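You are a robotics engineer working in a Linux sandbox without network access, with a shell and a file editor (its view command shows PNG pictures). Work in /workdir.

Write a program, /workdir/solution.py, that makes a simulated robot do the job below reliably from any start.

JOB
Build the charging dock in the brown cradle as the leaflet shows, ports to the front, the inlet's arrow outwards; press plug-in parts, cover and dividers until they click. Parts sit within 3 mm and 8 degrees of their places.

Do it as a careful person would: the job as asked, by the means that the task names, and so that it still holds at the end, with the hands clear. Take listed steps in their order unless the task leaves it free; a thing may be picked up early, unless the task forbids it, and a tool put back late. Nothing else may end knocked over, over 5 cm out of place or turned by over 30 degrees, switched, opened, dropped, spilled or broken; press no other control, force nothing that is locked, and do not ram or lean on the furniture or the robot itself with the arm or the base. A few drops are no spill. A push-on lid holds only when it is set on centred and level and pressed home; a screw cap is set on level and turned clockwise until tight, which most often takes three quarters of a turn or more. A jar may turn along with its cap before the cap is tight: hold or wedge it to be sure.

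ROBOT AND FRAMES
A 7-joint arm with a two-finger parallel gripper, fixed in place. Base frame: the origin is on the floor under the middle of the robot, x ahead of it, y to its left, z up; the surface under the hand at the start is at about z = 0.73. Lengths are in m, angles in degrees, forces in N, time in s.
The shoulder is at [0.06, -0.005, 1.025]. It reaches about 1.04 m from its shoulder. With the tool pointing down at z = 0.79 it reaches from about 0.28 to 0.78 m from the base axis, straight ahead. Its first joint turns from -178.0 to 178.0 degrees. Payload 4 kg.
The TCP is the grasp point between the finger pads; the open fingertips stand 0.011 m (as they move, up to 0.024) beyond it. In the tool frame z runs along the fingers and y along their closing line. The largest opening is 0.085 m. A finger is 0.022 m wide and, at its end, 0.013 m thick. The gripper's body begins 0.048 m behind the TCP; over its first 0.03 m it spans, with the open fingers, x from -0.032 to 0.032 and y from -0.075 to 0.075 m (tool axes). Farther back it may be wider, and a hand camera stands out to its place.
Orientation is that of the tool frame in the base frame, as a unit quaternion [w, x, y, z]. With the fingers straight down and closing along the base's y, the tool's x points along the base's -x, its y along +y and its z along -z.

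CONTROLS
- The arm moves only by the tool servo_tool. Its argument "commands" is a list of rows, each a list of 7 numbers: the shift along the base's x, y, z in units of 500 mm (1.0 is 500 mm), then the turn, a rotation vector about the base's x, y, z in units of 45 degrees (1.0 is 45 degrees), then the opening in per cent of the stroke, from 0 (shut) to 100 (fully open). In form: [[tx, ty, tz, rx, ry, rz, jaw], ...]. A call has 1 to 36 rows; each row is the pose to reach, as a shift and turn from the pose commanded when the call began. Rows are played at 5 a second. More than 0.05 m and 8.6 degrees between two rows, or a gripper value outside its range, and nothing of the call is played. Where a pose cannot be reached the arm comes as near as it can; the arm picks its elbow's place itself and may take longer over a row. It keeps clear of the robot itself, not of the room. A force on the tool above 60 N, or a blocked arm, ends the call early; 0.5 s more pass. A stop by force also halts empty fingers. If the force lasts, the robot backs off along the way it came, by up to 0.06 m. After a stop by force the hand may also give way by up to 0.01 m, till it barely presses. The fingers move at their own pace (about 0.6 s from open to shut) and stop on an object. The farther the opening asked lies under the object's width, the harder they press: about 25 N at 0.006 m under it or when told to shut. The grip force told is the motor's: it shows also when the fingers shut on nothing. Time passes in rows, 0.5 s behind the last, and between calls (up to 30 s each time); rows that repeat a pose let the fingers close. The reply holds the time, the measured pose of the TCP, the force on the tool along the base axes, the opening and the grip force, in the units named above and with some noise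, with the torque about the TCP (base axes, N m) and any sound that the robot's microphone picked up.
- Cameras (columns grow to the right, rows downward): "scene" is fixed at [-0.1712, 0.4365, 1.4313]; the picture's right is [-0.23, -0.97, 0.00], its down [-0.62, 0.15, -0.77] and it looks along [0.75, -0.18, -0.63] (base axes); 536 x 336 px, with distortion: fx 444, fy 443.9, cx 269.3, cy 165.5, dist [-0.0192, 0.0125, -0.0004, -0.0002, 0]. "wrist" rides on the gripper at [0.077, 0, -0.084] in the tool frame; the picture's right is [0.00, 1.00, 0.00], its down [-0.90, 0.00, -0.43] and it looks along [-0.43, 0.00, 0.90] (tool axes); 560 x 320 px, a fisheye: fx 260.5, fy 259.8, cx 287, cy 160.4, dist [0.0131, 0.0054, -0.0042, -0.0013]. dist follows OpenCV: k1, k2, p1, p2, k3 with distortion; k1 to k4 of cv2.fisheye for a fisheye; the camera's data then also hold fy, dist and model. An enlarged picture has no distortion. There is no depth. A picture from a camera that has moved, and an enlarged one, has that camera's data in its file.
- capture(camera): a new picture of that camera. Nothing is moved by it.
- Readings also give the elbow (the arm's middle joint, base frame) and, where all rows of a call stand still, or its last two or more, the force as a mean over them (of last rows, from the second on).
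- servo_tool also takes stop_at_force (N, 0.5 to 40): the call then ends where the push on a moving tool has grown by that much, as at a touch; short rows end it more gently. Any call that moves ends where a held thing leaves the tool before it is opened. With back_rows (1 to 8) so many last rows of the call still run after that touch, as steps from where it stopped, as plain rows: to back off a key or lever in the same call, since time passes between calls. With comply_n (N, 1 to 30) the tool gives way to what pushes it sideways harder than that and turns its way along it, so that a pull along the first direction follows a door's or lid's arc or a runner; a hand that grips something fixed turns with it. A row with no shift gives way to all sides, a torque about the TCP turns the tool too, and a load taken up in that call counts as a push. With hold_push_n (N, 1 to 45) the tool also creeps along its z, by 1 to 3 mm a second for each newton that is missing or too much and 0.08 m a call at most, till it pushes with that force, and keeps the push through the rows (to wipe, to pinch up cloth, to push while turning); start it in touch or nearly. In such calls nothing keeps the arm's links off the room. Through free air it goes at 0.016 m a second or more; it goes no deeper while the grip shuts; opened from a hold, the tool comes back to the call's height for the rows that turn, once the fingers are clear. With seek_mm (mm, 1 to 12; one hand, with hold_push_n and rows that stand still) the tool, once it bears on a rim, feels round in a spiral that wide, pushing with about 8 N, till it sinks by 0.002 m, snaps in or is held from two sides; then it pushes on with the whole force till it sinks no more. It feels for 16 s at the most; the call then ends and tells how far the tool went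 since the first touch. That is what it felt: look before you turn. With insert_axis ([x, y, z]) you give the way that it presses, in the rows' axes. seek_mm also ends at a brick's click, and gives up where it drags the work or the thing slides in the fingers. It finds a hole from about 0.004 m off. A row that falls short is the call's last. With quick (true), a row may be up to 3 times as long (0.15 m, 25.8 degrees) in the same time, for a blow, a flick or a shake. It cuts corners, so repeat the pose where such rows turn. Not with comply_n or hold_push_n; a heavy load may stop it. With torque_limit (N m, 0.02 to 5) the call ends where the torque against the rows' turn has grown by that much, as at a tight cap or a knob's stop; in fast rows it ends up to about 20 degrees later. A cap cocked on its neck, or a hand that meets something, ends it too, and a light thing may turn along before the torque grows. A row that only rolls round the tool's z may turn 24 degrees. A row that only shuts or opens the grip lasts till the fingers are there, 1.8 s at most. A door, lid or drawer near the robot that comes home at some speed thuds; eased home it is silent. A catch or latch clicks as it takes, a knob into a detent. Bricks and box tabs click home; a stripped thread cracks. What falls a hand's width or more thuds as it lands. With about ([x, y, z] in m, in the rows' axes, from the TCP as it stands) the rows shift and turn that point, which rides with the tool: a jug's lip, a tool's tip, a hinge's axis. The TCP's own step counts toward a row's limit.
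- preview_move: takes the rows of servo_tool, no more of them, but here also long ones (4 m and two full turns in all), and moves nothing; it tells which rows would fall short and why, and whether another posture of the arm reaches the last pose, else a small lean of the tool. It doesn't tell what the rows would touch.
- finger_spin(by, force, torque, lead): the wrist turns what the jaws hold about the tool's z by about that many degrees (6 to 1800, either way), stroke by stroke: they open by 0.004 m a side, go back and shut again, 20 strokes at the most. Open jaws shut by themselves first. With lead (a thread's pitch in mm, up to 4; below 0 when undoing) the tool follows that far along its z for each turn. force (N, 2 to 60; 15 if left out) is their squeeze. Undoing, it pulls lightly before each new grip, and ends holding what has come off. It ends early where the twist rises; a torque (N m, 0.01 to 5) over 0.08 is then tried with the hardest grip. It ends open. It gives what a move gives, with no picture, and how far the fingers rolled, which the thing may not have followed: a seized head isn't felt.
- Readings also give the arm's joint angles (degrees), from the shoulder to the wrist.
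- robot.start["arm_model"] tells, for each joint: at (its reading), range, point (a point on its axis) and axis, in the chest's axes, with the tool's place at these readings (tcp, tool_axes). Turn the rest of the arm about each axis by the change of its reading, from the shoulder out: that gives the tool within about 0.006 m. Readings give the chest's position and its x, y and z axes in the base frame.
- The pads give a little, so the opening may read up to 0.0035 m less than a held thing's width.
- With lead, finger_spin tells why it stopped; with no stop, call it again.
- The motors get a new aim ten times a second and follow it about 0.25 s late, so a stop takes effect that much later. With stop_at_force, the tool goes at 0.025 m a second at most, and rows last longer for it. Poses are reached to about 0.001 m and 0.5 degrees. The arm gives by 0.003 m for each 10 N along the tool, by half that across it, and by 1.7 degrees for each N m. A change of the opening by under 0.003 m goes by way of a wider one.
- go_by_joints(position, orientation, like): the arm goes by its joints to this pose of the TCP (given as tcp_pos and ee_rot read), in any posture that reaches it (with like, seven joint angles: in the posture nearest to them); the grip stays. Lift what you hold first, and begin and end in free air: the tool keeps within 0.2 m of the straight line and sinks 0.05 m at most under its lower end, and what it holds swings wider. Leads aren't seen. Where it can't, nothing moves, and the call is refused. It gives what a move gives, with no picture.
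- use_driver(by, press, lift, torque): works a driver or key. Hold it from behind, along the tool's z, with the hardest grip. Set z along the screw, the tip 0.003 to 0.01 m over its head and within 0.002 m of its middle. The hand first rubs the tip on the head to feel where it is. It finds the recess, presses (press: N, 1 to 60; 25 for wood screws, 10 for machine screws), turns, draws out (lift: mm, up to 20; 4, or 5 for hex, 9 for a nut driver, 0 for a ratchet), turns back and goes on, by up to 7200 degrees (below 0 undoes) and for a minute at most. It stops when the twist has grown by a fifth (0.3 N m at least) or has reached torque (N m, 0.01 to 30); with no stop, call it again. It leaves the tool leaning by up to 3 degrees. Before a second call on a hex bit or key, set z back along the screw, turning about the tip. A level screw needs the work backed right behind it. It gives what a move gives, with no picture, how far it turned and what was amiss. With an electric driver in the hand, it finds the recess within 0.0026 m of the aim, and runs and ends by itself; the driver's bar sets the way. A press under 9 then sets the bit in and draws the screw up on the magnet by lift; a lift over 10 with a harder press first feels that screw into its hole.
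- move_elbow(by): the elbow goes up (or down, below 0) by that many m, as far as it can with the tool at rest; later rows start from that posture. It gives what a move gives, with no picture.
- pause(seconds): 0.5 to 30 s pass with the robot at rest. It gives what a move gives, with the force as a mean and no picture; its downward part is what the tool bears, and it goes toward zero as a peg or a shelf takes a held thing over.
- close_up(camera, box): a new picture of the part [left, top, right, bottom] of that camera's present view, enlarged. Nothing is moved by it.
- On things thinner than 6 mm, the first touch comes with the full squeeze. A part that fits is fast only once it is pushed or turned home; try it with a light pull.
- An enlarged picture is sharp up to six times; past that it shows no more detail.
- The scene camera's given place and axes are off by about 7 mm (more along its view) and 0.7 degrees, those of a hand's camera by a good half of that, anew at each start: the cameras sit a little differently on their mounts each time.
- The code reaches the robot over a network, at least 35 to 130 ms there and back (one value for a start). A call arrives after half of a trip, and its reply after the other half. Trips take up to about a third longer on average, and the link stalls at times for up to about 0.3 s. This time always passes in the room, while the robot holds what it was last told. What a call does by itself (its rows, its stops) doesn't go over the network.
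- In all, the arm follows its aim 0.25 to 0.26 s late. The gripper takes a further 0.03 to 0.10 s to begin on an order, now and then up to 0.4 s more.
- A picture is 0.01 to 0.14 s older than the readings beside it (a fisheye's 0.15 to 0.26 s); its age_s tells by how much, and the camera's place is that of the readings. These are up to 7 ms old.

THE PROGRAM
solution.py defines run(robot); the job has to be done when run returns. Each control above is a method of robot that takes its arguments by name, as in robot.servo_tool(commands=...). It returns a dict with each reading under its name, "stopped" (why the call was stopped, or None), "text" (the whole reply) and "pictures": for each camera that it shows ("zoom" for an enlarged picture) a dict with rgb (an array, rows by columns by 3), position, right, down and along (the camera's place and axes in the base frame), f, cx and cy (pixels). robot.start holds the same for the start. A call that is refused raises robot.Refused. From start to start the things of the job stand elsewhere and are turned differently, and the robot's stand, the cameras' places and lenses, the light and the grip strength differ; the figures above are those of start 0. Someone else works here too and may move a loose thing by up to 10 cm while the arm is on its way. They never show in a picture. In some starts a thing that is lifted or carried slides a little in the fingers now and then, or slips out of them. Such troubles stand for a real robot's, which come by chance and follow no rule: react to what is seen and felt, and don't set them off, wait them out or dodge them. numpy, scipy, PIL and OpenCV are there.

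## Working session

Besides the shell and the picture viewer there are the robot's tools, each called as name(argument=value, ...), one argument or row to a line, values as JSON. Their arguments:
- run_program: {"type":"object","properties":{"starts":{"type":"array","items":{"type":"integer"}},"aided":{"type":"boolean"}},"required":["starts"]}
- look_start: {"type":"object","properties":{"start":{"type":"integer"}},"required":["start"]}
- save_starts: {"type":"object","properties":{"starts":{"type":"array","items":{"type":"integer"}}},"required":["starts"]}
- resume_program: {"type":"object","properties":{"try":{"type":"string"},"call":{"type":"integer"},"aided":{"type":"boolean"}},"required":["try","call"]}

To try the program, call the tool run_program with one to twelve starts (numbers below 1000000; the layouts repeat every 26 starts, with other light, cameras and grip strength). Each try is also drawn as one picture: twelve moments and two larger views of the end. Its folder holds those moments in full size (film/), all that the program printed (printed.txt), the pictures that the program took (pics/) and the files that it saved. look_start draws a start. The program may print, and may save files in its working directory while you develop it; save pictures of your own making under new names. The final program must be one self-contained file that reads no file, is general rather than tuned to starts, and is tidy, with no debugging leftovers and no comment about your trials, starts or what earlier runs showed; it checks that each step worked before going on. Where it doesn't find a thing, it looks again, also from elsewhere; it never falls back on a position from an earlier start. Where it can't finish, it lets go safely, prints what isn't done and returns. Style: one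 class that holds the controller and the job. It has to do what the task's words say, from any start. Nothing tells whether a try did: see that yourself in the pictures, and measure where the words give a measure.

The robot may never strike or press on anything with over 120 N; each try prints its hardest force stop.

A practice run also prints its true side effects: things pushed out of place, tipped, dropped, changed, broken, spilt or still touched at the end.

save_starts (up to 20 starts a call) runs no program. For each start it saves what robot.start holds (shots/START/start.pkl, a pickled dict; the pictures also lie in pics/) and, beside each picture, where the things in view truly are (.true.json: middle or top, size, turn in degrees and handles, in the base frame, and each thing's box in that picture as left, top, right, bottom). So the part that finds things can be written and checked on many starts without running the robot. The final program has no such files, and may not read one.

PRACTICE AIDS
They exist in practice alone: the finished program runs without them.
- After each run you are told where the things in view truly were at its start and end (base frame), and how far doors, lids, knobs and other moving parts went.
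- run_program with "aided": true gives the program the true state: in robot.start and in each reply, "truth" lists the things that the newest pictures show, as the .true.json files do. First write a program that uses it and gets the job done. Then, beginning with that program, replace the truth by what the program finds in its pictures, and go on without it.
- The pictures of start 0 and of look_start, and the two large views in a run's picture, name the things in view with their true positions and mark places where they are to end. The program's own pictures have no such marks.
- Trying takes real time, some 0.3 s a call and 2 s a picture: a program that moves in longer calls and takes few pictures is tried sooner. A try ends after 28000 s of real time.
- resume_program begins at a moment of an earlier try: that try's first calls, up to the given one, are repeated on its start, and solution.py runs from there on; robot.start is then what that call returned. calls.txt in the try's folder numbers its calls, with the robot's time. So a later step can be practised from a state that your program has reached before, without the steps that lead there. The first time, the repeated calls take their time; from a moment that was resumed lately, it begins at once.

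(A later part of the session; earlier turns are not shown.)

```bash
cd /workdir; cat src/60_job.py
```

```text
# ---------------------------------------------------------------- the controller and the job

REGRIP = 5.0
RAKE_LIFT = 30.0
PATIENCE = 1100.0


class Trouble(Exception):
    """A step did not go as planned; it may be tried anew."""


class OutOfSight(Trouble):
    """The hand's camera cannot be brought to see a place."""


class DockBuilder:
    """Finds the parts, plans a grip for each and builds the dock in the leaflet's order. Units: mm, degrees, N."""

    def __init__(self, robot):
        self.robot = robot
        model = robot.start['arm_model']
        shoulder = np.add(robot.start['chest position'], (*model['point'][0][:2], model['point'][1][2]))
        self.arm = Record(shoulder=1000 * shoulder, limits=np.array(model['range']))
        self.lens = robot.start['pictures']['wrist']
        self.mount = CAMERA_ON_TOOL
        self.opening = STROKE
        self.bench = None
        self.things = [Record(kind=kind, shape=SHAPES[kind], pose=None, last=None, seat=None, searches=0, rakes=0, laid=False, failed=[])
                       for kind in [*BY_CRADLE, *(step.kind for step in STEPS)]]
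        self.held = None
        self.unseen = NO_BOXES
        self.clicks = 0
        self.surveyed = []
        self.searched = []
        self.mirages = {}
        self.note(robot.start)
        self.aim = self.tool

    # ------------------------------------------------------------ moving

    def note(self, reply):
        """Takes in the readings of a reply."""
        w, x, y, z = reply['ee_rot']
        self.tool = pose(1000 * np.array(reply['tcp_pos']), Rotation.from_quat([x, y, z, w]).as_matrix())
        self.joints = np.array(reply['joint angles'], float)
        self.width = 1000 * reply['width']
        self.reply = self.listen(reply)
        return reply

    def listen(self, reply):
        """Keeps count of the parts that have snapped home and not popped out again."""
        sounds = reply.get('text', '').partition('heard:')[2].partition('\n')[0]
        self.clicks += sounds.count('snap') - sounds.count('pop')
        return reply

    def play(self, shift, spin, shares, **options):
        """Plays rows that are shares of a shift and a turn, and keeps track of the commanded pose."""
        row = np.concatenate([np.divide(shift, 500), np.divide(spin, 45)])
        commands = [[*(share * row).tolist(), 100 * self.opening / STROKE] for share in shares]
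        reply = self.note(self.robot.servo_tool(commands=commands, **options))
        gone = self.tool[:3, 3] - self.aim[:3, 3]
        share = gone @ shift / (np.dot(shift, shift) + 1e-9) if reply['stopped'] else 1
        self.aim = pose(self.aim[:3, 3] + share * np.array(shift), rotation(share * np.array(spin)) @ self.aim[:3, :3])
        astray = np.linalg.norm(self.aim[:3, 3] - self.tool[:3, 3]) > 2.5 + 0.4 * np.linalg.norm(reply['ft_force'])
        if astray or 'now the measured' in reply['text']:
            self.aim = self.tool
        return not reply['stopped']

    def move(self, goal, speed=60, **options):
        """Goes straight to a pose, easing in at the end; returns whether nothing stopped it."""
        shift, spin = goal[:3, 3] - self.aim[:3, 3], rotation_vector(goal[:3, :3] @ self.aim[:3, :3].T)
        count = int(np.clip(np.ceil(max(np.linalg.norm(shift) / (0.2 * speed), np.linalg.norm(spin) / 5)), 1, 34))
        return self.play(shift, spin, [(i + 0.8) / count for i in range(count)] + [1], **options)

    def feel(self, goal, force, speed):
        """Goes straight towards a pose till the tool meets this force; returns whether it got there."""
        return self.move(goal, speed, stop_at_force=force)

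    def rise(self, height, speed=60, **options):
        return self.move(shifted(self.aim, (0, 0, height)), speed, **options)

    def settle(self):
        self.note(self.robot.pause(seconds=0.5))

    def set_opening(self, opening):
        self.opening = float(np.clip(opening, 0, STROKE))
        self.play(np.zeros(3), np.zeros(3), [0])

    def obstacles(self, *but):
        """The boxes of the furniture and of all things that are not in the hand, leaving out some."""
        return np.vstack([placed(np.vstack([TABLE, FURNITURE]), self.bench), self.unseen, self.boxes_of_things(*but)])

    def boxes_of_things(self, *but):
        return np.vstack([NO_BOXES] + [placed(t.shape.boxes, t.pose) for t in self.things
                                       if t.pose is not None and not any(t is o for o in (self.held, *but))])

    def load(self):
        """The boxes of the hand with what it holds, in the tool's frame."""
        boxes = hand_boxes(self.width)
        return boxes if self.held is None else np.vstack([boxes, placed(self.held.shape.boxes, self.held.in_hand)])

    def path(self, first, second, count):
        """So many stops, each a pose with its joint angles, on the way by the joints from one stop to another."""
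        errors = [T[:3, 3] - tool_at(self.arm, q)[:3, 3] for T, q in (first, second)]
        return [(shifted(tool_at(self.arm, q), error), q)
                for error, q in zip(np.linspace(*errors, count), np.linspace(first[1], second[1], count))]

    def overhang(self, T):
        """How far a pose lies outside the part of the table where a falling part could be picked up again."""
        point, (low, high) = apply(inverse(self.bench), T[:3, 3])[:2], np.transpose(WORK_AREA)
        return max((low + 45 - point).max(), (point - high + 45).max(), 0)

    def route(self, goal, joints, over_table):
        """The stops of a clear way by the joints to a pose, a low one with a thing in the hand; None if there is none."""
        load, around = self.load(), self.obstacles()
        leeway = max(self.overhang(self.tool), self.overhang(goal)) + 10 if over_table else np.inf

        def clear(first, second):
            sweep = np.abs(second[1] - first[1]).max()
            for T, _ in self.path(first, second, int(sweep / 3) + 4)[1:]:
                away = min(length(T[:3, 3] - end[:3, 3]) + 2 * angle_between(T, end) for end in (self.tool, goal))
                if self.overhang(T) > leeway or gap(placed(load, T), around, 45) < min(12 + sweep / 4, 40, away / 4):
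                    return False
            return True

        def legs(first, second):
            stops = self.path(first, second, 13)
            points = np.array([T[:3, 3] for T, _ in stops])
            swing = length(points - np.linspace(points[0], points[-1], 13)).max()
            if swing < 150 and points[:, 2].min() > points[[0, -1], 2].min() - 25:
                return [second]
            return legs(first, stops[6]) + legs(stops[6], second)

        def stop(q):
            q = np.clip(q, self.arm.limits[:, 0] + 4, self.arm.limits[:, 1] - 4)
            return tool_at(self.arm, q), q

        def pairs_of(way):
            return list(itertools.pairwise([(self.tool, self.joints), *way, (goal, joints)]))

        def height_of(way):
            return max(T[2, 3] for pair in pairs_of(way) for T, _ in self.path(*pair, 5)) + 10 * len(way)

        ends, E, ways = (self.joints, joints), np.eye(7), [[]]
        for by, joint in itertools.product((6, 12, 20, 30), (3, 5)):
            lifted = [q + by * (E[joint] * np.sign(q[joint]) - E[1]) for q in np.linspace(*ends, 11)]
            ways += [[stop(lifted[i]) for i in chosen] for chosen in ((5,), (1,), (9,), (0, 10))]
        for shoulder, elbow in ((40, 60), (30, 70), (30, 90), (15, 100), (0, 110)):
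            ways.append([stop(np.array([q[0], shoulder, 0, elbow, *q[4:]])) for q in ends])
        for lift, count in itertools.product((10, 30, 55, 85, 120), (3, 4, 6)) if self.held else ():
            points = np.linspace(self.tool[:3, 3], goal[:3, 3], count) + (0, 0, lift)
            way = [stop(steered(self.arm, q, point)) for q, point in zip(np.linspace(*ends, count), points)]
            if all(q[3] > 12 for _, q in way) and np.isfinite(strain_of(self.arm, [T for T, _ in way])).all():
                ways += [way[1:-1], way]
        for pairs in map(pairs_of, sorted(ways, key=height_of) if self.held else ways):
            if all(clear(*pair) for pair in pairs):
                return [leg for pair in pairs for leg in legs(*pair)]
        return None

    def swing(self, goal, joints):
        """Goes by the joints to a pose, or by rows along that way where this is refused; returns whether it got there."""
        x, y, z, w = Rotation.from_matrix(goal[:3, :3]).as_quat().tolist()
        try:
            self.note(self.robot.go_by_joints(position=(goal[:3, 3] / 1000).tolist(), orientation=[w, x, y, z], like=joints.tolist()))
            self.aim = self.tool if self.reply['stopped'] else pose(goal[:3, 3], self.tool[:3, :3])
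        except self.robot.Refused:
            trace('refused', self.joints, joints.round(), goal[:3, 3].round())
            stops = self.path((self.tool, self.joints), (goal, joints), int(np.abs(joints - self.joints).max() / 25) + 2)
            for T in [T for T, _ in stops[1:-1]] + [goal]:
                if not self.move(T, 120) or length(T[:3, 3] - self.tool[:3, 3]) > 10:
                    break
        if self.reply['stopped']:
            stopped = self.reply['stopped']
            self.rise(15)
            raise Trouble('the arm was stopped on its way: ' + stopped)
        return length(goal[:3, 3] - self.tool[:3, 3]) < 5 and angle_between(goal, self.tool) < 3

    def travel(self, goal, then=()):
        """Goes to a pose through free air, in a posture that also suits the poses that follow it."""
        q, strain = postures(self.arm, [goal, *then], 0)
        jumps = np.abs(np.diff(q, axis=0)).max(2).sum(0) if len(then) else 0
        cost = strain.max(0) + np.abs(q[0] - self.joints).max(1) / 150 + jumps / 60
        cost = np.where(np.isfinite(cost), cost, 100 + strain[0])
        choices = [q[0, i] for i in np.argsort(cost)[:4] if np.isfinite(cost[i])]
        for attempt in range(self.held is None, 3):
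            higher = shifted(self.aim, (0, 0, 60))
            if attempt == 2 and choices and higher[2, 3] < TABLE_HEIGHT + 300 and np.isfinite(strain_of(self.arm, higher)):
                self.feel(higher, 10, 60)
            for joints in choices:
                legs = self.route(goal, joints, over_table=attempt == 0)
                if legs and all(self.swing(*leg) for leg in legs):
                    return
        raise Trouble('there is no clear way for the arm')

    # ------------------------------------------------------------ looking

    def snap(self, point, size):
        """An enlarged picture from the hand, of a field of about this size round a point."""
        local = apply(inverse(self.tool @ self.mount), point)
        distance, lens = np.linalg.norm(local), self.lens
        middle = (lens['cx'], lens['cy']) + lens['f'] * np.arccos(local[2] / distance) * unit(local[:2])
        limit = np.array(lens['rgb'].shape[1::-1])
        half = np.clip(lens['f'] * np.arctan(size / 2 / distance), 40, limit.min() / 2)
        middle = np.clip(middle, half, limit - half)
        picture = self.robot.close_up(camera='wrist', box=[*map(float, middle - half), *map(float, middle + half)])
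        picture = self.listen(picture)['pictures']['zoom']
        tool = pose(self.tool[:3, 3], camera_of(picture)[:3, :3] @ CAMERA_ON_TOOL[:3, :3].T)
        hand = grown(finger_boxes(self.width), 1.0 if self.held else 3.0)
        view = make_view(picture['rgb'], tool @ self.mount, picture['f'], picture['cx'], picture['cy'], distance,
                         placed(hand, inverse(self.mount)))
        view.tool = tool
        return view

    def look(self, points, size, distance, slant=20, unlike=(), but=(), room=20, across=None):
        """Goes to where the hand's camera has a clear view of some points, unlike other views, and takes a picture.

        across is a direction that the view should have, either way round.
        """
        points = np.reshape(points, (-1, 3))
        middle, load, around = points.mean(0), self.load(), self.obstacles(*but)
        options = np.array(list(itertools.product(range(0, 360, 20), (3, 15, 27, 40, 52), (8, 20), (1, 1.3))))
        tools = np.array([outlook(middle, h, s, distance * far, up) for h, s, up, far in options])
        eyes = tools[:, :3, :3] @ CAMERA_ON_TOOL[:3, 3] + tools[:, :3, 3]
        q, strain = postures(self.arm, tools)
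        cost = (strain + np.abs(q - self.joints).max(2) / 100).min(1)
        cost += np.abs(options[:, 1] - slant) / 15 + options[:, 2] / 20 + 4 * options[:, 3]
        if across is not None:
            cost += 15 * np.maximum(0.6 - np.abs(unit(eyes - middle) @ across), 0)
        for view in unlike:
            apart = np.degrees(np.arccos(np.clip(unit(eyes - middle) @ unit(view.camera[:3, 3] - middle), -1, 1)))
            turned = np.array([angle_between(T, view.tool) for T in tools])
            cost += np.maximum(40 - apart, 0) / 4 + np.maximum(80 - turned, 0) / (30 if size > 200 else 100)
        usable = []
        for i in np.argsort(cost):
            if np.isinf(cost[i]) or len(usable) > 2 and cost[i] > sorted(usable)[2][0]:
                break
            if gap(placed(load, tools[i]), self.obstacles(), room + 1) > room:
                usable.append((cost[i] + 8 * hidden(points, eyes[i], around).mean(), i))
        for _, i in sorted(usable)[:3]:
            try:
                self.travel(tools[i])
                self.settle()
                return self.snap(middle, size)
            except Trouble as trouble:
                print('Looking from elsewhere:', trouble)
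        raise OutOfSight('there is no place to look from')

    def find_bench(self):
        """The cradle's rough pose, from the fixed camera."""
        rows, columns = self.robot.start['pictures']['scene']['rgb'].shape[:2]
        picture = self.robot.close_up(camera='scene', box=[0, 0, columns, rows])['pictures']['zoom']
        views = [make_view(picture['rgb'], camera_of(picture), picture['f'], picture['cx'], picture['cy'], 1000)]
        seeds = peaks(views, 'brown', level_grid(np.eye(4), (-900, 1000), (-1000, 1000), TABLE_HEIGHT, 8), [12], 70)
        starts = [flat(x, y, TABLE_HEIGHT, yaw) for x, y, _ in seeds[:5] for yaw in range(0, 360, 20)]
        best = climb(BENCH, starts, views, (30, 15, 8, 4), 1) if starts else None
        return best[0] if starts and likeness(BENCH, best, views, 3)[0] > 0.85 else None

    def survey(self):
        """Pictures of the whole work area, each part of it from two sides that differ from those of the last time."""
        middles = apply(self.bench, STATIONS) + (0, 0, 10)
        views = [[view] for view in self.surveyed] or [[] for _ in STATIONS]
        order = range(len(STATIONS))
        for i, slant in [(i, 10) for i in order] + [(i, 33) for i in order[::-1]]:
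            views[i].append(self.look(middles[i], 280, 260, slant, views[i], room=40))
        self.surveyed = [Record(camera=v[-1].camera, tool=v[-1].tool) for v in views]
        return [view for pair in views for view in pair[-2:]]
< truncated lines 269-313 >
...support(t.shape, t.pose, views_of(t.shape, t.pose, views)) for t in (cradle, tray))
            trace('calibrated', differ(CAMERA_ON_TOOL, self.mount), '%.2f' % borne_out)
            if reach < 8 and borne_out > 0.65:
                break
        if borne_out < 0.55:
            raise Trouble("the hand's camera could not be calibrated")
        self.bench = cradle.pose
        guesses = nearby(leaflet.shape, self.bench @ BY_CRADLE['leaflet'], views)
        leaflet.pose = best_fit(leaflet.shape, guesses, views, NO_BOXES, LEVEL, (5, 3, 1.5))[1]
        if not self.take_stock(views):
            self.take_stock(self.survey())

    def find_tray(self, views):
        """Brings the tray's pose up to date, if these pictures show it."""
        tray = self.one('tray')
        near, screens = views_of(tray.shape, tray.pose, views), self.boxes_of_things(tray)
        found = [best_fit(tray.shape, [tray.pose], near, screens, LEVEL, (4, 2, 1.2, 0.7))]
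        if found[0][0] < 0.7:
            found += self.seek('tray', 1, views, level_grid(self.bench, *WORK_AREA, 0, 6), tray, *self.loose())
        trace('tray', *['%.2f %s' % (score, differ(tray.pose, T)) for score, T in found])
        score, T = max(found, key=lambda f: f[0])
        tray.pose = T if score > 0.5 else tray.pose

    def take_stock(self, views, area=None):
        """Checks the loose things against pictures of the work area or a part of it, and looks there for the missing ones.

        Returns whether all of these were made out well.
        """
        everywhere, tray, scores = area is None, self.one('tray'), [1]
        area, self.unseen = level_grid(self.bench, *WORK_AREA, 0, 3) if everywhere else area, NO_BOXES
        if plumb(area[::8, ::8].reshape(-1, 3), placed(tray.shape.boxes, tray.pose)).sum() > 12:
            self.find_tray(views)
        for thing in self.loose():
            if thing.pose is not None and (everywhere or within(area, apply(thing.pose, thing.shape.middle))):
                near = views_of(thing.shape, thing.pose, views)
                if len(near) > 1:
                    score, thing.last = best_fit(thing.shape, [thing.pose], near, self.boxes_of_things(thing), STANDING)
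                    thing.pose = thing.last if score > 0.66 else None
        for kind in COUNTS:
            missing = [thing for thing in self.loose(kind) if thing.pose is None]
            guesses = [thing.last for thing in missing if thing.last is not None]
            for score, T in self.seek(kind, len(missing), views, area, guesses=guesses) if missing else ():
                trace('found', kind, '%.2f' % score, apply(inverse(self.bench) @ T, SHAPES[kind].middle).round(), T[2, :3])
                if score > 0.47:
                    apart = [999 if thing.last is None else length((thing.last - T)[:3, 3]) for thing in missing]
                    missing.pop(int(np.argmin(apart))).pose = T
                    scores.append(score)
            scores += [0] * len(missing)
        return min(scores) > 0.6

    def search_near(self, thing):
        """Takes stock within a hand's length of where a thing was last."""
        x, y, _ = apply(inverse(self.bench) @ thing.last, thing.shape.middle)
        point, views = apply(self.bench, (*np.clip((x, y), *np.transpose(WORK_AREA) + [[60], [-60]]), 0)), []
        for slant in (10, 30, 30):
            views.append(self.look(point + (0, 0, 15), 330, 280, slant, views + self.searched, room=40))
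        self.searched = [Record(camera=view.camera, tool=view.tool) for view in views[1:2]]
        reach = 130 + thing.shape.size.max() / 2
        self.take_stock(views, level_grid(flat(*point), *[(-reach, reach)] * 2, 0, 3))

    def locate(self, thing):
        """Makes sure of a loose thing's pose, searching farther and farther if it is gone; returns close pictures of it."""
        views = thing.pose is not None and self.inspect(thing)
        for wide in (False, True):
            if views:
                break
            if thing.pose is not None:
                print(f'The {thing.kind} is not where it was; looking round.')
                thing.pose, thing.last, thing.laid = None, thing.pose, False
            if wide:
                self.take_stock(self.survey())
            elif thing.last is not None:
                self.search_near(thing)
            views = thing.pose is not None and self.inspect(thing)
        if not views:
            thing.pose, thing.last = None, thing.last if thing.pose is None else thing.pose
            raise Trouble(f'the {thing.kind} was not found')
        thing.searches = 0
        return views

    def inspect(self, thing):
        """Looks closely at a loose thing till its pose is sure; returns the pictures, or None if it is not there."""
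        shape, views = thing.shape, []
        size, distance = (1.25 * shape.size[0], 240) if thing.kind in LARGE else (60 + shape.size.max(), 180)
        sided = thing.kind not in EITHER_WAY
        for slant in (15, 38, 38, 27):
            points = apply(thing.pose, shape.middle + 0.45 * shape.size * SIGNS)
            across = thing.pose[:3, TELLING_AXES[thing.kind]] if views and thing.kind in TELLING_AXES else None
            try:
                views.append(self.look(points, size, distance, slant, views, [thing], across=across))
            except OutOfSight:
                break
            if len(views) < 2:
                continue
            area = level_grid(flat(*points.mean(0)[:2], self.bench[2, 3]), *[(-size / 3, size / 3)] * 2, 0, 2)
            screens = self.obstacles(thing)[1:]
            found = self.seek(thing.kind, 1, views, area, thing, guesses=[thing.pose])
            score, T = max(found + [best_fit(shape, [thing.pose], views, screens, odds=lambda T: 0.97)], key=lambda f: f[0])
            if score < 0.3 + 0.2 * (len(views) > 2):
                trace('inspect', thing.kind, '%.2f' % score)
                break
            if score > 0.5:
                thing.pose, sure = T, not sided or lead(thing.kind, T, views, screens) > 0.05
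                trace('inspect', thing.kind, '%.2f lead %.2f' % (score, lead(thing.kind, T, views, screens)))
                if score > (0.69, 0.64, 0.55)[len(views) - 2] and (sure or len(views) == 4 and thing.kind not in LARGE):
                    return views
        self.mirages.setdefault(thing.kind, []).append(apply(thing.pose, shape.middle))
        return None

    # ------------------------------------------------------------ planning

    def places_for(self, seats, kind, turned):
        """The seats of a kind that are free, as places; with turned, each of them either way round."""
        places = []
        for seat, yaw in itertools.product([s for s in seats if s.kind == kind], (0, 180) if turned else (0,)):
            host = self.one(seat.host)
            places.append(Record(host=host, seat=seat, local=seat.pose @ flat(0, 0, 0, yaw), steady=True))
            places[-1].pose = host.pose @ places[-1].local
        return places

    def free_stands(self, thing):
        """Slots of the tray in which a thing can be stood, the roomiest first."""
        places, others = self.places_for(STANDS, thing.kind, True), self.boxes_of_things(thing, self.one('tray'))
        room = [gap(placed(thing.shape.boxes, p.pose), others, 22) for p in places]
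        return [places[i] for i in np.argsort(np.negative(room), kind='stable') if room[i] > 8][:8]

    def attitudes(self, thing, as_it_is):
        """The ways up in which a thing may be let go on the table, each with whether it will stay so."""
        R = thing.pose[:3, :3]
        steady = FACES_DOWN[3:5] if thing.kind in PLATES else FACES_DOWN[thing.kind in BLADED:]
        steady = np.unique([max(steady, key=lambda U: U[2] @ R[2])] + steady[:thing.kind not in LARGE + PLATES], axis=0)
        unsteady = [R] * as_it_is + ([pointing(0, 0) @ thing.in_hand[:3, :3]] if as_it_is and thing is self.held else [])
        if thing.kind in LARGE and as_it_is:
            hinge, lean = unit(np.cross(R[:, 2], (0, 0, 1))), tilt_of(thing.pose)
            unsteady = [rotation(max(lean - left, 0) * hinge) @ R for left in (0, 20, 38)]
        if thing.kind in PLATES and abs(R[2, 0]) < 0.8:
            hinge, lean = unit(np.cross(R[:, 0], (0, 0, 1))), np.degrees(np.arcsin(R[2, 0]))
            unsteady = unsteady[1:] + [rotation((35 * side - lean) * hinge) @ R for side in SIDES]
        return [(U, True) for U in steady if not as_it_is] + [(U, False) for U in unsteady]

    def free_spots(self, thing, as_it_is):
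        """Batch after batch of places on the bare table where a thing can be laid, as it is or else on a steady face."""
        shape, others = thing.shape, self.obstacles(thing)[1:]
        grid = level_grid(self.bench, (-335, 320), (-205, 150), 0, 10).reshape(-1, 3)
        for radius, first_yaw in ((540, 0), (660, 22), (600, 11), (450, 34)):
            awkward, places = np.abs(length((grid - self.arm.shoulder)[:, :2]) - radius) / 60, []
            awkward += np.maximum(-150 - apply(inverse(self.bench), grid)[:, 1], 0) / 30
            fresh = np.ones(len(grid), bool)
            for (R, steady), yaw in itertools.product(self.attitudes(thing, as_it_is), range(first_yaw, 360, 45)):
                T = flat(0, 0, 0, yaw) @ resting(shape, R)
                room = gaps(placed(box(shape.middle, shape.size), T) + np.pad(grid, ((0, 0), (0, 12))), others, 50)
                best = np.argmax(room / 6 - awkward)
                if room[best] > 10:
                    places.append(Record(host=None, seat=None, pose=shifted(T, grid[best]), steady=steady))
                    fresh &= length(grid - grid[best]) > 60
            grid = grid[fresh] if fresh.any() else grid
            yield places

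    def is_wedged(self, thing):
        """Whether a part's blade is caught in the tray away from its slots, so that it has to swivel in the grip to come out."""
        tray = self.one('tray')
        return (thing.kind in BLADED and thing is not self.held and thing.pose[2, 2] > 0.9
                and gap(placed(thing.shape.boxes, thing.pose), placed(tray.shape.boxes, tray.pose)) < -2
                and all(length((place.pose - thing.pose)[:2, 3]) > 7 for place in self.places_for(STANDS, thing.kind, False)))

    def plan(self, thing, goals, grips):
        """The first move on the best way of bringing a thing to one of some places; without any, of putting it aside."""
        around = self.obstacles(thing)
        weakness = grips.weakness + sum(4 * (np.abs(grips.tools - T)[:, :3] / (0.3, 0.3, 0.3, 6) < 1).all((1, 2)) for T in thing.failed)

        def rate(place, among=True):
            place.costs, place.margins, place.joints = grip_costs(self.arm, grips, place.pose, around, among)
            if place.seat and place.seat.clicks:
                place.costs += 6 * (1 + (place.pose @ grips.tools)[:, 2, 2])
            return place

        def best_move(start, places):
            moves = [Record(cost=np.inf)]
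            for place in places:
                costs = start.costs + weakness + np.abs(place.joints - start.joints).max(1) / 150 + place.costs + place.rest
                i = costs.argmin()
                moves.append(Record(cost=costs[i], place=place, grip=grips.tools[i], width=grips.widths[i], rough=grips.rough,
                                    margins=(start.margins[i], place.margins[i]), risk=(start.costs + weakness)[i]))
            return min(moves, key=lambda move: move.cost)

        start = Record(pose=thing.pose, seat=None, costs=np.zeros(1), margins=np.zeros(1), joints=self.joints)
        if thing is not self.held and np.isinf(rate(start).costs).all():
            return None
        start.costs = start.costs + 20 * self.is_wedged(thing) * (np.abs(grips.tools[:, 0, 1]) < 0.9)
        for goal in goals:
            rate(goal).rest = 4 * REGRIP * (np.abs(grips.tools[:, 0, 2]) > 0.3) * (thing.kind in PLATES)
        places, move = list(goals), best_move(start, goals)
        batches = itertools.chain([[] if grips.rough else self.free_stands(thing)], self.free_spots(thing, grips.rough))
        for enough in (2, 3.7, 6, 8, 12):
            if move.cost < enough * REGRIP:
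                break
            onward = [place for place in places if place.steady]
            for place in next(batches):
                rate(place, True if goals and place.steady else np.isfinite(start.costs))
                if goals and place.steady:
                    place.rest = REGRIP + best_move(place, onward).cost
                else:
                    place.rest = REGRIP * (10 if goals else 3 if not place.steady else 1 + (abs(place.pose[2, 2]) < 0.9))
                places.append(place)
            move = best_move(start, places)
        return move if np.isfinite(move.cost) else None

    def plan_raking(self, thing):
        """The hand's first and last pose for raking a thing to where it has more room and is nearer to the arm; each time anew."""
        own, around, strokes = placed(thing.shape.boxes, thing.pose), self.obstacles(thing), []
        grips, chance, up = grips_of(thing.kind), np.random.default_rng(thing.rakes), np.array([0, 0, RAKE_LIFT])
        for heading in range(0, 360, 15):
            way = turn(2, heading)[:, 0]
            stops = [shifted(thing.pose, distance * way + (0, 0, 2)) for distance in range(0, 101, 10)]
            rooms = np.array([gap(placed(thing.shape.boxes, T), around[1:], 40) for T in stops])
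            far = np.array([abs(length((T[:3, 3] - self.arm.shoulder)[:2]) - 540) / 40 + self.overhang(T) / 10 for T in stops])
            merits = np.where(np.minimum.accumulate(rooms) < min(rooms[0], 2) - 0.5, -np.inf, rooms / 6 - far)
            for i in {3 + merits[3:].argmax(), np.isfinite(merits).sum() - 1} if np.isfinite(merits[3]) else ():
                awkward = grip_costs(self.arm, grips, stops[i], around, chance.random(len(grips.tools)) < 0.3)[0].min(initial=16)
                strokes.append((merits[i] - awkward / 2 + chance.uniform(0, thing.rakes), 10 * i * way))
        for _, stroke in sorted(strokes, key=lambda found: -found[0])[:16]:
            tools, costs = rake_starts(thing.shape, thing.pose, unit(stroke), chance)
            for shift in (0 * up, up / 3, up, stroke / 2, stroke, stroke + 2 * up):
                costs += strain_of(self.arm, pose(shift) @ tools) / 6
                best = np.argsort(costs)[:min(2000, np.isfinite(costs).sum())]
                tools, costs = tools[best], costs[best]
                room = room_for(pose(shift) @ tools, 0 * costs, 0, around if shift[:2].any() else np.vstack([around, own]))
                costs += np.where(room > 1, 3 / np.maximum(room, 1), np.inf)
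            costs[room_for(pose(10 * unit(stroke)) @ tools, 0 * costs, 0, own) > -1.5] = np.inf
            if np.isfinite(costs).any():
                return tools[costs.argmin()], shifted(tools[costs.argmin()], stroke)
        return None
```

```bash
cd /workdir; cat src/40_grips.py; cat src/15_arm.py; sed -n 265,316p src/60_job.py
```

```text
# ---------------------------------------------------------------- grips

PAD = np.array([(x, 0, z) for x in np.arange(-10, 11, 2) for z in np.arange(-23.25, 0, 1.5)])
PAD_CELL = 3.0
MARGINS = (6.0, 3.0, 1.7)

# The boxes by which the large parts are held, with the middle of their weight.
HANDLES = dict(case=(np.vstack([span((-25, 25), (-26.7, 26.7), (12, 17.5)), span((-25, 25), (-29, 29), (0, 12))]), (0, 0, 7)),
               cover=(span((-25, 25), (-29, 29), (0, 36)), (0, 0, 24)),
               board=(np.vstack([span((-11.85, 11.85), (4, 18), (1.6, 16.3)), span((-8, 8), (0.75, 21.25), (1.6, 16.8))]), (0, 4, 5)))


def grip_set(rows, own=NO_BOXES, rough=False):
    """Grips from rows of (the tool's pose in the part's frame, width, weakness); own are the part's boxes to keep off."""
    tools, widths, weakness = map(np.array, zip(*rows))
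    return Record(tools=tools, widths=widths, weakness=weakness, own=own, rough=rough)


def grazing_grips(shape):
    """Ways to pinch a flat-lying plate by its side edges, with a corner of each fingertip just over the floor."""
    thickness, width, tall = shape.size
    for side, pitch, height in itertools.product(SIDES, (0, 30, 45, 60), (25, 30, 37)):
        R = turn(2, 90 - 90 * side) @ turn(1, 90 + pitch)
        corner = np.array([side * (thickness / 2 - 0.7), 0, height])
        if height < tall - 3:
            yield pose(corner + 11 * R[:, 0] - tip_of(width) * R[:, 2], R), width, 3 + abs(height - tall / 2) / 20


@functools.cache
def grips_of(kind):
    """The ways to pinch a kind of part between two of its faces."""
    shape = SHAPES[kind]
    handle, weight_at = HANDLES.get(kind, (shape.boxes, shape.boxes[0, :3]))
    hull, rows = corners(handle).reshape(-1, 3), []
    axes = dict(case=(1,), cover=(1,), board=(0, 1)).get(kind, range(3))
    for axis, pitch in itertools.product(axes, range(0, 360, 15)):
        R = np.roll(np.eye(3), axis - 1, 0) @ turn(1, pitch)
        if kind in LARGE and R[2, 2] > -0.7:
            continue
        low, high = (hull @ R[:, 2]).min(), (hull @ R[:, 2]).max()
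        depths = np.arange(low + 4.5, min(high + 2, low + 26), 1.75)
        sideways = weight_at @ R[:, 0] + np.array([0, -3, 3, -7, 7] + [-12, 12] * (kind == 'board'))
        tips = np.array([(x, 0, z) for x in sideways for z in depths]) @ R.T
        over = (np.delete(np.abs((tips[:, None] + PAD @ R.T)[:, :, None] - handle[:, :3]) - handle[:, 3:6], axis, 3) < 0).all(3)
        faces = [np.where(over, s * handle[:, axis] + handle[:, 3 + axis], -99).max(2) for s in SIDES]
        outer = [face.max(1) for face in faces]
        touch = (faces[0] > outer[0][:, None] - 0.3) & (faces[1] > outer[1][:, None] - 0.3) & over.any(2)
        for tip, patch, left, right in zip(tips, touch, *outer):
            if patch.sum() * PAD_CELL >= 15 and not (kind == 'divider' and 10 < left + right < 40):
                tip[axis], middle = (right - left) / 2, PAD[patch].mean(0)
                lever = np.linalg.norm(np.delete(tip + R @ middle - weight_at, axis) * (1, 1))
                weakness = 70 / (patch.sum() * PAD_CELL) + 0.05 * abs(middle[0]) + lever * (0.1 if kind in LARGE else 0.02)
                rows.append((pose(tip - tip_of(left + right) * R[:, 2], R), left + right, weakness))
    if kind in PLATES:
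        rows += grazing_grips(shape)
    rows += [(T @ flat(0, 0, 0, 180), width, weakness) for T, width, weakness in rows]
    return grip_set(rows, shape.boxes[gaps(shape.boxes, handle) > -3] if kind == 'board' else NO_BOXES)


def grabs_of(shape, T):
    """Rough ways to pinch a small part as it lies, with the pads askew to its faces."""
    rows = []
    for heading, pitch, roll in itertools.product(range(0, 360, 12), range(-60, 61, 15), range(-30, 31, 10)):
        R = T[:3, :3].T @ pointing(heading, pitch) @ turn(0, roll)
        across, (x, _, z) = shape.hull @ R[:, 1], shape.boxes[0, :3] @ R
        width, skew = np.ptp(across), np.degrees(np.arccos(min(np.abs(R[:, 1]).max(), 1)))
        rows += [(pose(R @ (x, across.min() + width / 2, z + beyond - tip_of(width)), R), width, skew / 6 + 6 / (beyond + 1.5))
                 for beyond in (0, 2.5, 5)]
    return grip_set(rows, rough=True)


def grabs_across(shape):
    """Rough ways to pinch a large part across its length, by two edges if need be."""
    rows, section = [], shape.hull * (0, 1, 1)
    for roll, heading, pitch in itertools.product(range(-150, 151, 6), (0, 180), (-25, 0, 25)):
        R = turn(0, roll) @ pointing(heading, pitch)
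        _, across, depth = (section @ R).T
        ends = [depth[side * across > (side * across).max() - 1.5].min() for side in SIDES]
        width, skew = np.ptp(across), abs((roll + 45) % 90 - 45)
        middle = R @ (shape.middle @ R[:, 0], across.min() + width / 2, max(ends) - tip_of(width))
        if np.ptp(ends) < 26:
            rows += [(pose(middle + beyond * R[:, 2] + (x, 0, 0), R), width, skew / 8 + abs(x) / 12 + 12 / beyond)
                     for beyond in (4, 8) for x in (0, -20, 20, -40, 40)]
    return grip_set(rows, rough=True)


@functools.cache
def hand_round(width, margin):
    return hand_boxes(min(width + 2 * margin, STROKE), width)


def room_for(tools, widths, margin, around):
    """The clearance of the hand at each of many poses, with its fingers a margin away from widths."""
    hands = np.reshape([hand_round(width, margin) for width in widths.round(1)], (-1, *hand_round(0, 0).shape))
    return gaps(placed(hands, tools).reshape(-1, 15), around, 7).reshape(hands.shape[:2]).min(1)


def grip_costs(arm, grips, T, around, among=True):
    """For each grip on a part at a pose: its cost (infinite where it cannot be), the fingers' margin and the arm's posture."""
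    tools, around = T @ grips.tools, np.vstack([around, placed(grips.own, T)])
    costs, best, joints = np.full(len(tools), np.inf), np.zeros(len(tools)), np.zeros((len(tools), 7))
    index = np.nonzero((tools[:, 2, 2] < -0.2) & among)[0]
    q, strain = postures(arm, tools[index])
    joints[index] = q[np.arange(len(index)), strain.argmin(1)]
    on_the_way = [strain_of(arm, poses) for poses in (hovering(tools[index]), flat(0, 0, 45) @ tools[index])]
    strain = np.max([strain.min(1), *on_the_way], 0) + 3 * (1 + tools[index, 2, 2])
    open_yet = np.isfinite(strain)
    for margin in MARGINS:
        index, strain = index[open_yet], strain[open_yet]
        if not len(index):
            break
        room = np.minimum(room_for(tools[index], grips.widths[index], margin, around), margin)
        cost = np.where(room > 0.3, 3 / (np.abs(room) + 0.3) + strain, np.inf)
        best[index] = np.where(cost < costs[index], margin, best[index])
        costs[index] = np.minimum(cost, costs[index])
        open_yet = (room < 0.6 * margin) & (room > 1 - margin)
    return costs, best, joints


def rake_starts(shape, T, way, chance):
    """Poses of the shut hand just behind a piece of a thing, from which it can rake the thing along a level way, and their costs."""
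    pieces, across = corners(placed(shape.boxes, T)), np.cross((0, 0, 1), way)
    middle, bottoms = apply(T, shape.middle) @ across, np.maximum(pieces[..., 2].min(1), pieces[..., 2].min() + 1.5)
    tall = np.maximum(pieces[..., 2].max(1) - bottoms, 0)
    chosen = chance.choice(len(pieces), 24000, p=tall / tall.sum())
    heading, pitch, roll, height, aside = chance.uniform((0, 0, 0, 0.1, -5), (360, 68, 360, 0.7, 5), (len(chosen), 5)).T
    R = turns(2, heading) @ turns(1, 180 - pitch) @ turns(2, roll)
    fingers = [(11 * a, b * (8 if back < 5 else 13.5), tip_of(0) - back) for a in SIDES for b in SIDES for back in range(0, 37, 3)]
    piece, points = pieces[chosen], fingers @ R.swapaxes(1, 2)
    z = bottoms[chosen] + height * tall[chosen] - points[..., 2].min(1)
    low = points[..., 2] + z[:, None] < piece[..., 2].max(1, keepdims=True) + 1
    behind = (piece @ way).min(1) - np.where(low, points @ way, -np.inf).max(1) - 3
    line = np.clip(middle, (piece @ across).min(1) + 4, (piece @ across).max(1) - 4) + aside
    tools = np.tile(np.eye(4), (len(R), 1, 1))
    tools[:, :3, :3] = R
    tools[:, :3, 3] = np.column_stack([behind, line - np.average(points @ across, 1, low), z]) @ np.array([way, across, (0, 0, 1)])
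    askew = np.abs(across @ R[:, :, :2] / np.hypot(R[:, 0, :2], R[:, 1, :2])).min(1)
    return tools, 4 * height + 3 * (1 + R[:, 2, 2]) + 3 * askew + 8 * np.abs(line - middle) / shape.size.max()


# ---------------------------------------------------------------- arm and hand

UPPER_ARM, FOREARM, WRIST_TO_TCP = 420.8, 314.3, 309.5
SWIVELS = np.array([0.0, 12, -12, 25, -25, 40, -40])
CAMERA_AXES = np.array([[0, 1, 0], [-0.9019, 0, -0.4319], [-0.4319, 0, 0.9019]]).T
CAMERA_ON_TOOL = pose((77, 0, -84), Rotation.from_matrix(CAMERA_AXES).as_matrix())
STROKE = 85.0


def turns(axis, degrees):
    """Rotation matrices about axis 0, 1 or 2, for an array of angles."""
    c, s = np.cos(np.radians(degrees)), np.sin(np.radians(degrees))
    i, j = (axis + 1) % 3, (axis + 2) % 3
    R = np.zeros(np.shape(degrees) + (3, 3))
    R[..., axis, axis], R[..., i, i], R[..., i, j], R[..., j, i], R[..., j, j] = 1, c, -s, s, c
    return R


def pointing(heading, pitch):
    """The tool's axes, with the camera behind it and the fingers pitched from straight down towards the heading."""
    return turn(2, heading) @ turn(1, -pitch) @ np.diag([-1.0, 1, -1])


def tool_at(arm, q):
    """The tool's pose at these joint angles, leaving out the links' small sideways offsets."""
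    upper = turn(2, q[0]) @ turn(1, q[1])
    lower = upper @ turn(2, -q[2]) @ turn(1, q[3])
    R = lower @ turn(2, -q[4]) @ turn(1, q[5]) @ turn(2, 180 - q[6])
    return pose(arm.shoulder + UPPER_ARM * upper[:, 2] + FOREARM * lower[:, 2] + WRIST_TO_TCP * R[:, 2], R)


def steered(arm, q, point):
    """Joint angles near these, changed at the shoulder and the elbow so that the TCP comes to a point."""
    main = np.eye(7)[[0, 1, 3]]
    for _ in range(6):
        at, *nudged = (tool_at(arm, q + step)[:3, 3] for step in (0, *main))
        q = q + np.clip(np.linalg.lstsq(np.transpose(nudged - at), point - at, rcond=None)[0], -15, 15) @ main
    return q


def postures(arm, tools, spare=5):
    """Joint angles for tool poses, one set for each elbow swivel and wrist flip, and the strain of each set.

    The strain is infinite unless all joints have so many degrees to spare and the arm stays ahead of the camera's mast.
    """
    tools = np.reshape(tools, (-1, 4, 4))
    wrist = tools[:, :3, 3] - WRIST_TO_TCP * tools[:, :3, 2] - arm.shoulder
    reach = np.linalg.norm(wrist, axis=1)

    def angle(cosine):
        return np.degrees(np.arccos(np.clip(cosine, -1, 1)))

    def euler(R):
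        return (np.degrees(np.arctan2(R[..., 1, 2], R[..., 0, 2])), angle(R[..., 2, 2]),
                -np.degrees(np.arctan2(R[..., 2, 1], -R[..., 2, 0])))

    elbow = angle((reach ** 2 - UPPER_ARM ** 2 - FOREARM ** 2) / (2 * UPPER_ARM * FOREARM))[:, None]
    inner = angle((UPPER_ARM ** 2 + reach ** 2 - FOREARM ** 2) / (2 * UPPER_ARM * reach))[:, None]
    line = turns(2, np.degrees(np.arctan2(wrist[:, 1], wrist[:, 0]))) @ turns(1, angle(wrist[:, 2] / reach))
    upper = line[:, None] @ turns(2, SWIVELS) @ turns(1, -inner)
    hand = (upper @ turns(1, elbow)).swapaxes(-1, -2) @ tools[:, None, :3, :3] @ turn(2, 180)
    q = np.stack([*euler(upper), elbow + 0 * SWIVELS, *euler(hand)], -1) * (1, 1, 1, 1, -1, 1, 1)
    q = np.concatenate([q, wrapped(q * (1, 1, 1, 1, 1, -1, 1) + (0, 0, 0, 0, 180, 0, 180))], 1)
    room = np.minimum(q - arm.limits[:, 0], arm.limits[:, 1] - q)
    room[..., 3] = np.minimum(q[..., 3] - 10, arm.limits[3, 1] - q[..., 3])
    ahead = np.tile(np.minimum(UPPER_ARM * upper[..., 0, 2], wrist[:, :1]), 2) + arm.shoulder[0]
    room = np.concatenate([room, np.abs(q[..., 5:6]) - 6, np.abs(q[..., 1:2]), 5 + ahead[..., None] / 4], -1)
    strain = np.maximum(20 - room, 0).sum(-1) / 15 + np.tile(np.abs(SWIVELS), 2) / 40 + np.abs(q[..., 4]) / 150
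    fit = (room.min(-1) > spare) & (np.hypot(wrist[:, 0], wrist[:, 1]) > 205 + 5 * spare)[:, None]
    return q, np.where(fit, strain, np.inf)


def strain_of(arm, tools):
    """How hard it is to hold each pose; infinite where it is out of reach."""
    return postures(arm, tools)[1].min(1)


def tip_of(opening):
    """How far the fingertips stand beyond the TCP."""
    return 24.2 - 57.15 + np.sqrt(57.15 ** 2 - (opening / 2 - 6.2) ** 2)


def span(x, y, z):
    """A box from its ranges."""
    return box(np.mean([x, y, z], 1), np.abs(np.diff([x, y, z])[:, 0]))


WRIST = np.vstack([span((-32, 32), (-40, 40), (-100, -48)), span((-45, 45), (-46, 46), (-360, -98)),
                   span((38, 99), (-18, 18), (-130, -84)), span((-55, -30), (-25, 25), (-123, -82)),
                   span((38, 80), (-48, 48), (-170, -135))])


def finger_boxes(opening, shut_to=None):
    """The room that the fingers and their links take while they go from one opening to a smaller one."""
    shut_to = opening if shut_to is None else shut_to
    a, b, tip, back = shut_to / 2, opening / 2, max(tip_of(shut_to), tip_of(opening)), tip_of(opening)
    links = span((-20, 20), (-63 - 0.3 * b, 63 + 0.3 * b), (-100, -42))
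    return np.vstack([span((-wide, wide), (side * inner, side * outer), depth) for side in (-1, 1)
                      for wide, inner, outer, depth in ((11, a, b + 8, (tip - 6, tip)), (11, a, b + 13.5, (back - 38, tip - 5)),
                                                        (20, a, b + 33, (back - 50, tip - 38)),
                                                        (14, a + 25, b + 37, (back - 50, tip - 29)),
                                                        (20, a, 50 + 0.6 * b, (-48, tip - 46)))] + [links])


def hand_boxes(opening, shut_to=None):
    return np.vstack([finger_boxes(opening, shut_to), WRIST])


def camera_of(picture):
    axes = np.array([picture['right'], picture['down'], picture['along']]).T
    return pose(1000 * np.array(picture['position']), Rotation.from_matrix(axes).as_matrix())


def outlook(point, heading, slant, distance, up):
    """The tool's pose for looking at a point, so that it lies some degrees above the picture's middle."""
    R = pointing(heading, slant + up - np.degrees(np.arccos(CAMERA_ON_TOOL[2, 2])))
    return pose(point - distance * pointing(heading, slant)[:, 2] - R @ CAMERA_ON_TOOL[:3, 3], R)


def drawn_back(tools):
    """The tool's poses with its fingers just clear of what they would grip."""
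    return tools @ flat(0, 0, -28)


def hovering(tools):
    """The tool's poses from which it goes to a grip."""
    return flat(0, 0, 18) @ drawn_back(tools)
        for i, slant in [(i, 10) for i in order] + [(i, 33) for i in order[::-1]]:
            views[i].append(self.look(middles[i], 280, 260, slant, views[i], room=40))
        self.surveyed = [Record(camera=v[-1].camera, tool=v[-1].tool) for v in views]
        return [view for pair in views for view in pair[-2:]]

    # ------------------------------------------------------------ knowing where things are

    def all_of(self, *kinds):
        return [thing for thing in self.things if thing.kind in kinds]

    def one(self, kind):
        return self.all_of(kind)[0]

    def loose(self, *kinds):
        return [thing for thing in self.all_of(*kinds or COUNTS) if not thing.seat]

    def seek(self, kind, count, views, area, *but, guesses=()):
        """Up to count things of a kind in views of an area, apart from the known ones; guesses are poses that they may be near."""
        level = ('cradle', 'tray') + ('case', 'cover') * (kind not in LARGE)
        bases = [t for t in self.things if t.pose is not None and (t.kind in level or t.seat) and not any(t is o for o in but)]
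        ground = [placed(TABLE, self.bench)] + [placed(t.shape.boxes, t.pose) for t in bases]
        firm = ground[:1] + [boxes for t, boxes in zip(bases, ground[1:]) if t.kind in ('cradle', 'case') and kind != 'cover']
        loose = self.boxes_of_things(*bases, *but)
        taken = [loose, placed(FURNITURE, self.bench)]
        taken += [grown(boxes, -1) for t, boxes in zip(bases, ground[1:]) if t.seat and t.kind not in LARGE and kind != 'cover']
        seats = [s for s in STANDS + STEPS if s.host == 'tray' or self.one(s.host).seat] if kind in PLATES else []
        slots = [[place.pose @ pose(R=turn(1, lean)) for lean in (0, -7, 7, -14, 14)] for place in self.places_for(seats, kind, False)
                 if gap(placed(SHAPES[kind].boxes, place.pose), self.boxes_of_things(*self.all_of(*LARGE, 'cradle'), *but)) > 0]
        world = Record(ground=np.vstack(ground), firm=np.vstack(firm), loose=loose, taken=np.vstack(taken), slots=slots,
                       screens=self.obstacles(*but)[1:], mirages=self.mirages.get(kind, ()), guesses=guesses)
        alike = self.boxes_of_things(*but, *(t for t in self.things if t.kind != kind))
        return search(kind, count, [masked(view, alike) for view in views], area, world)

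    def find_workplace(self):
        """Finds the cradle, the tray and the leaflet, calibrates the hand's camera on them and takes stock."""
        self.bench = self.find_bench()
        if self.bench is None:
            raise Trouble('the cradle was not found')
        cradle, tray, leaflet = map(self.one, BY_CRADLE)
        for thing in (cradle, tray, leaflet):
            thing.pose = self.bench @ BY_CRADLE[thing.kind]
        self.unseen = placed(span(*WORK_AREA, (0, 65)), self.bench)
        views = self.survey()
        views.append(self.look(apply(tray.pose, (0, 20, 14)), 240, 250, slant=52, room=25))
        for thing in (cradle, tray):
            thing.pose = climb(thing.shape, nearby(thing.shape, thing.pose, views), views, (5, 2.5), 1)[0]
        for reach in (8, 5, 8, 5):
            self.mount = calibrate([cradle, tray], views, self.mount, (reach, 0.75 * reach, 3.5, 3, 2, 1.2, 0.8))
            borne_out = min(support(t.shape, t.pose, views_of(t.shape, t.pose, views)) for t in (cradle, tray))
            trace('calibrated', differ(CAMERA_ON_TOOL, self.mount), '%.2f' % borne_out)
            if reach < 8 and borne_out > 0.65:
                break
```

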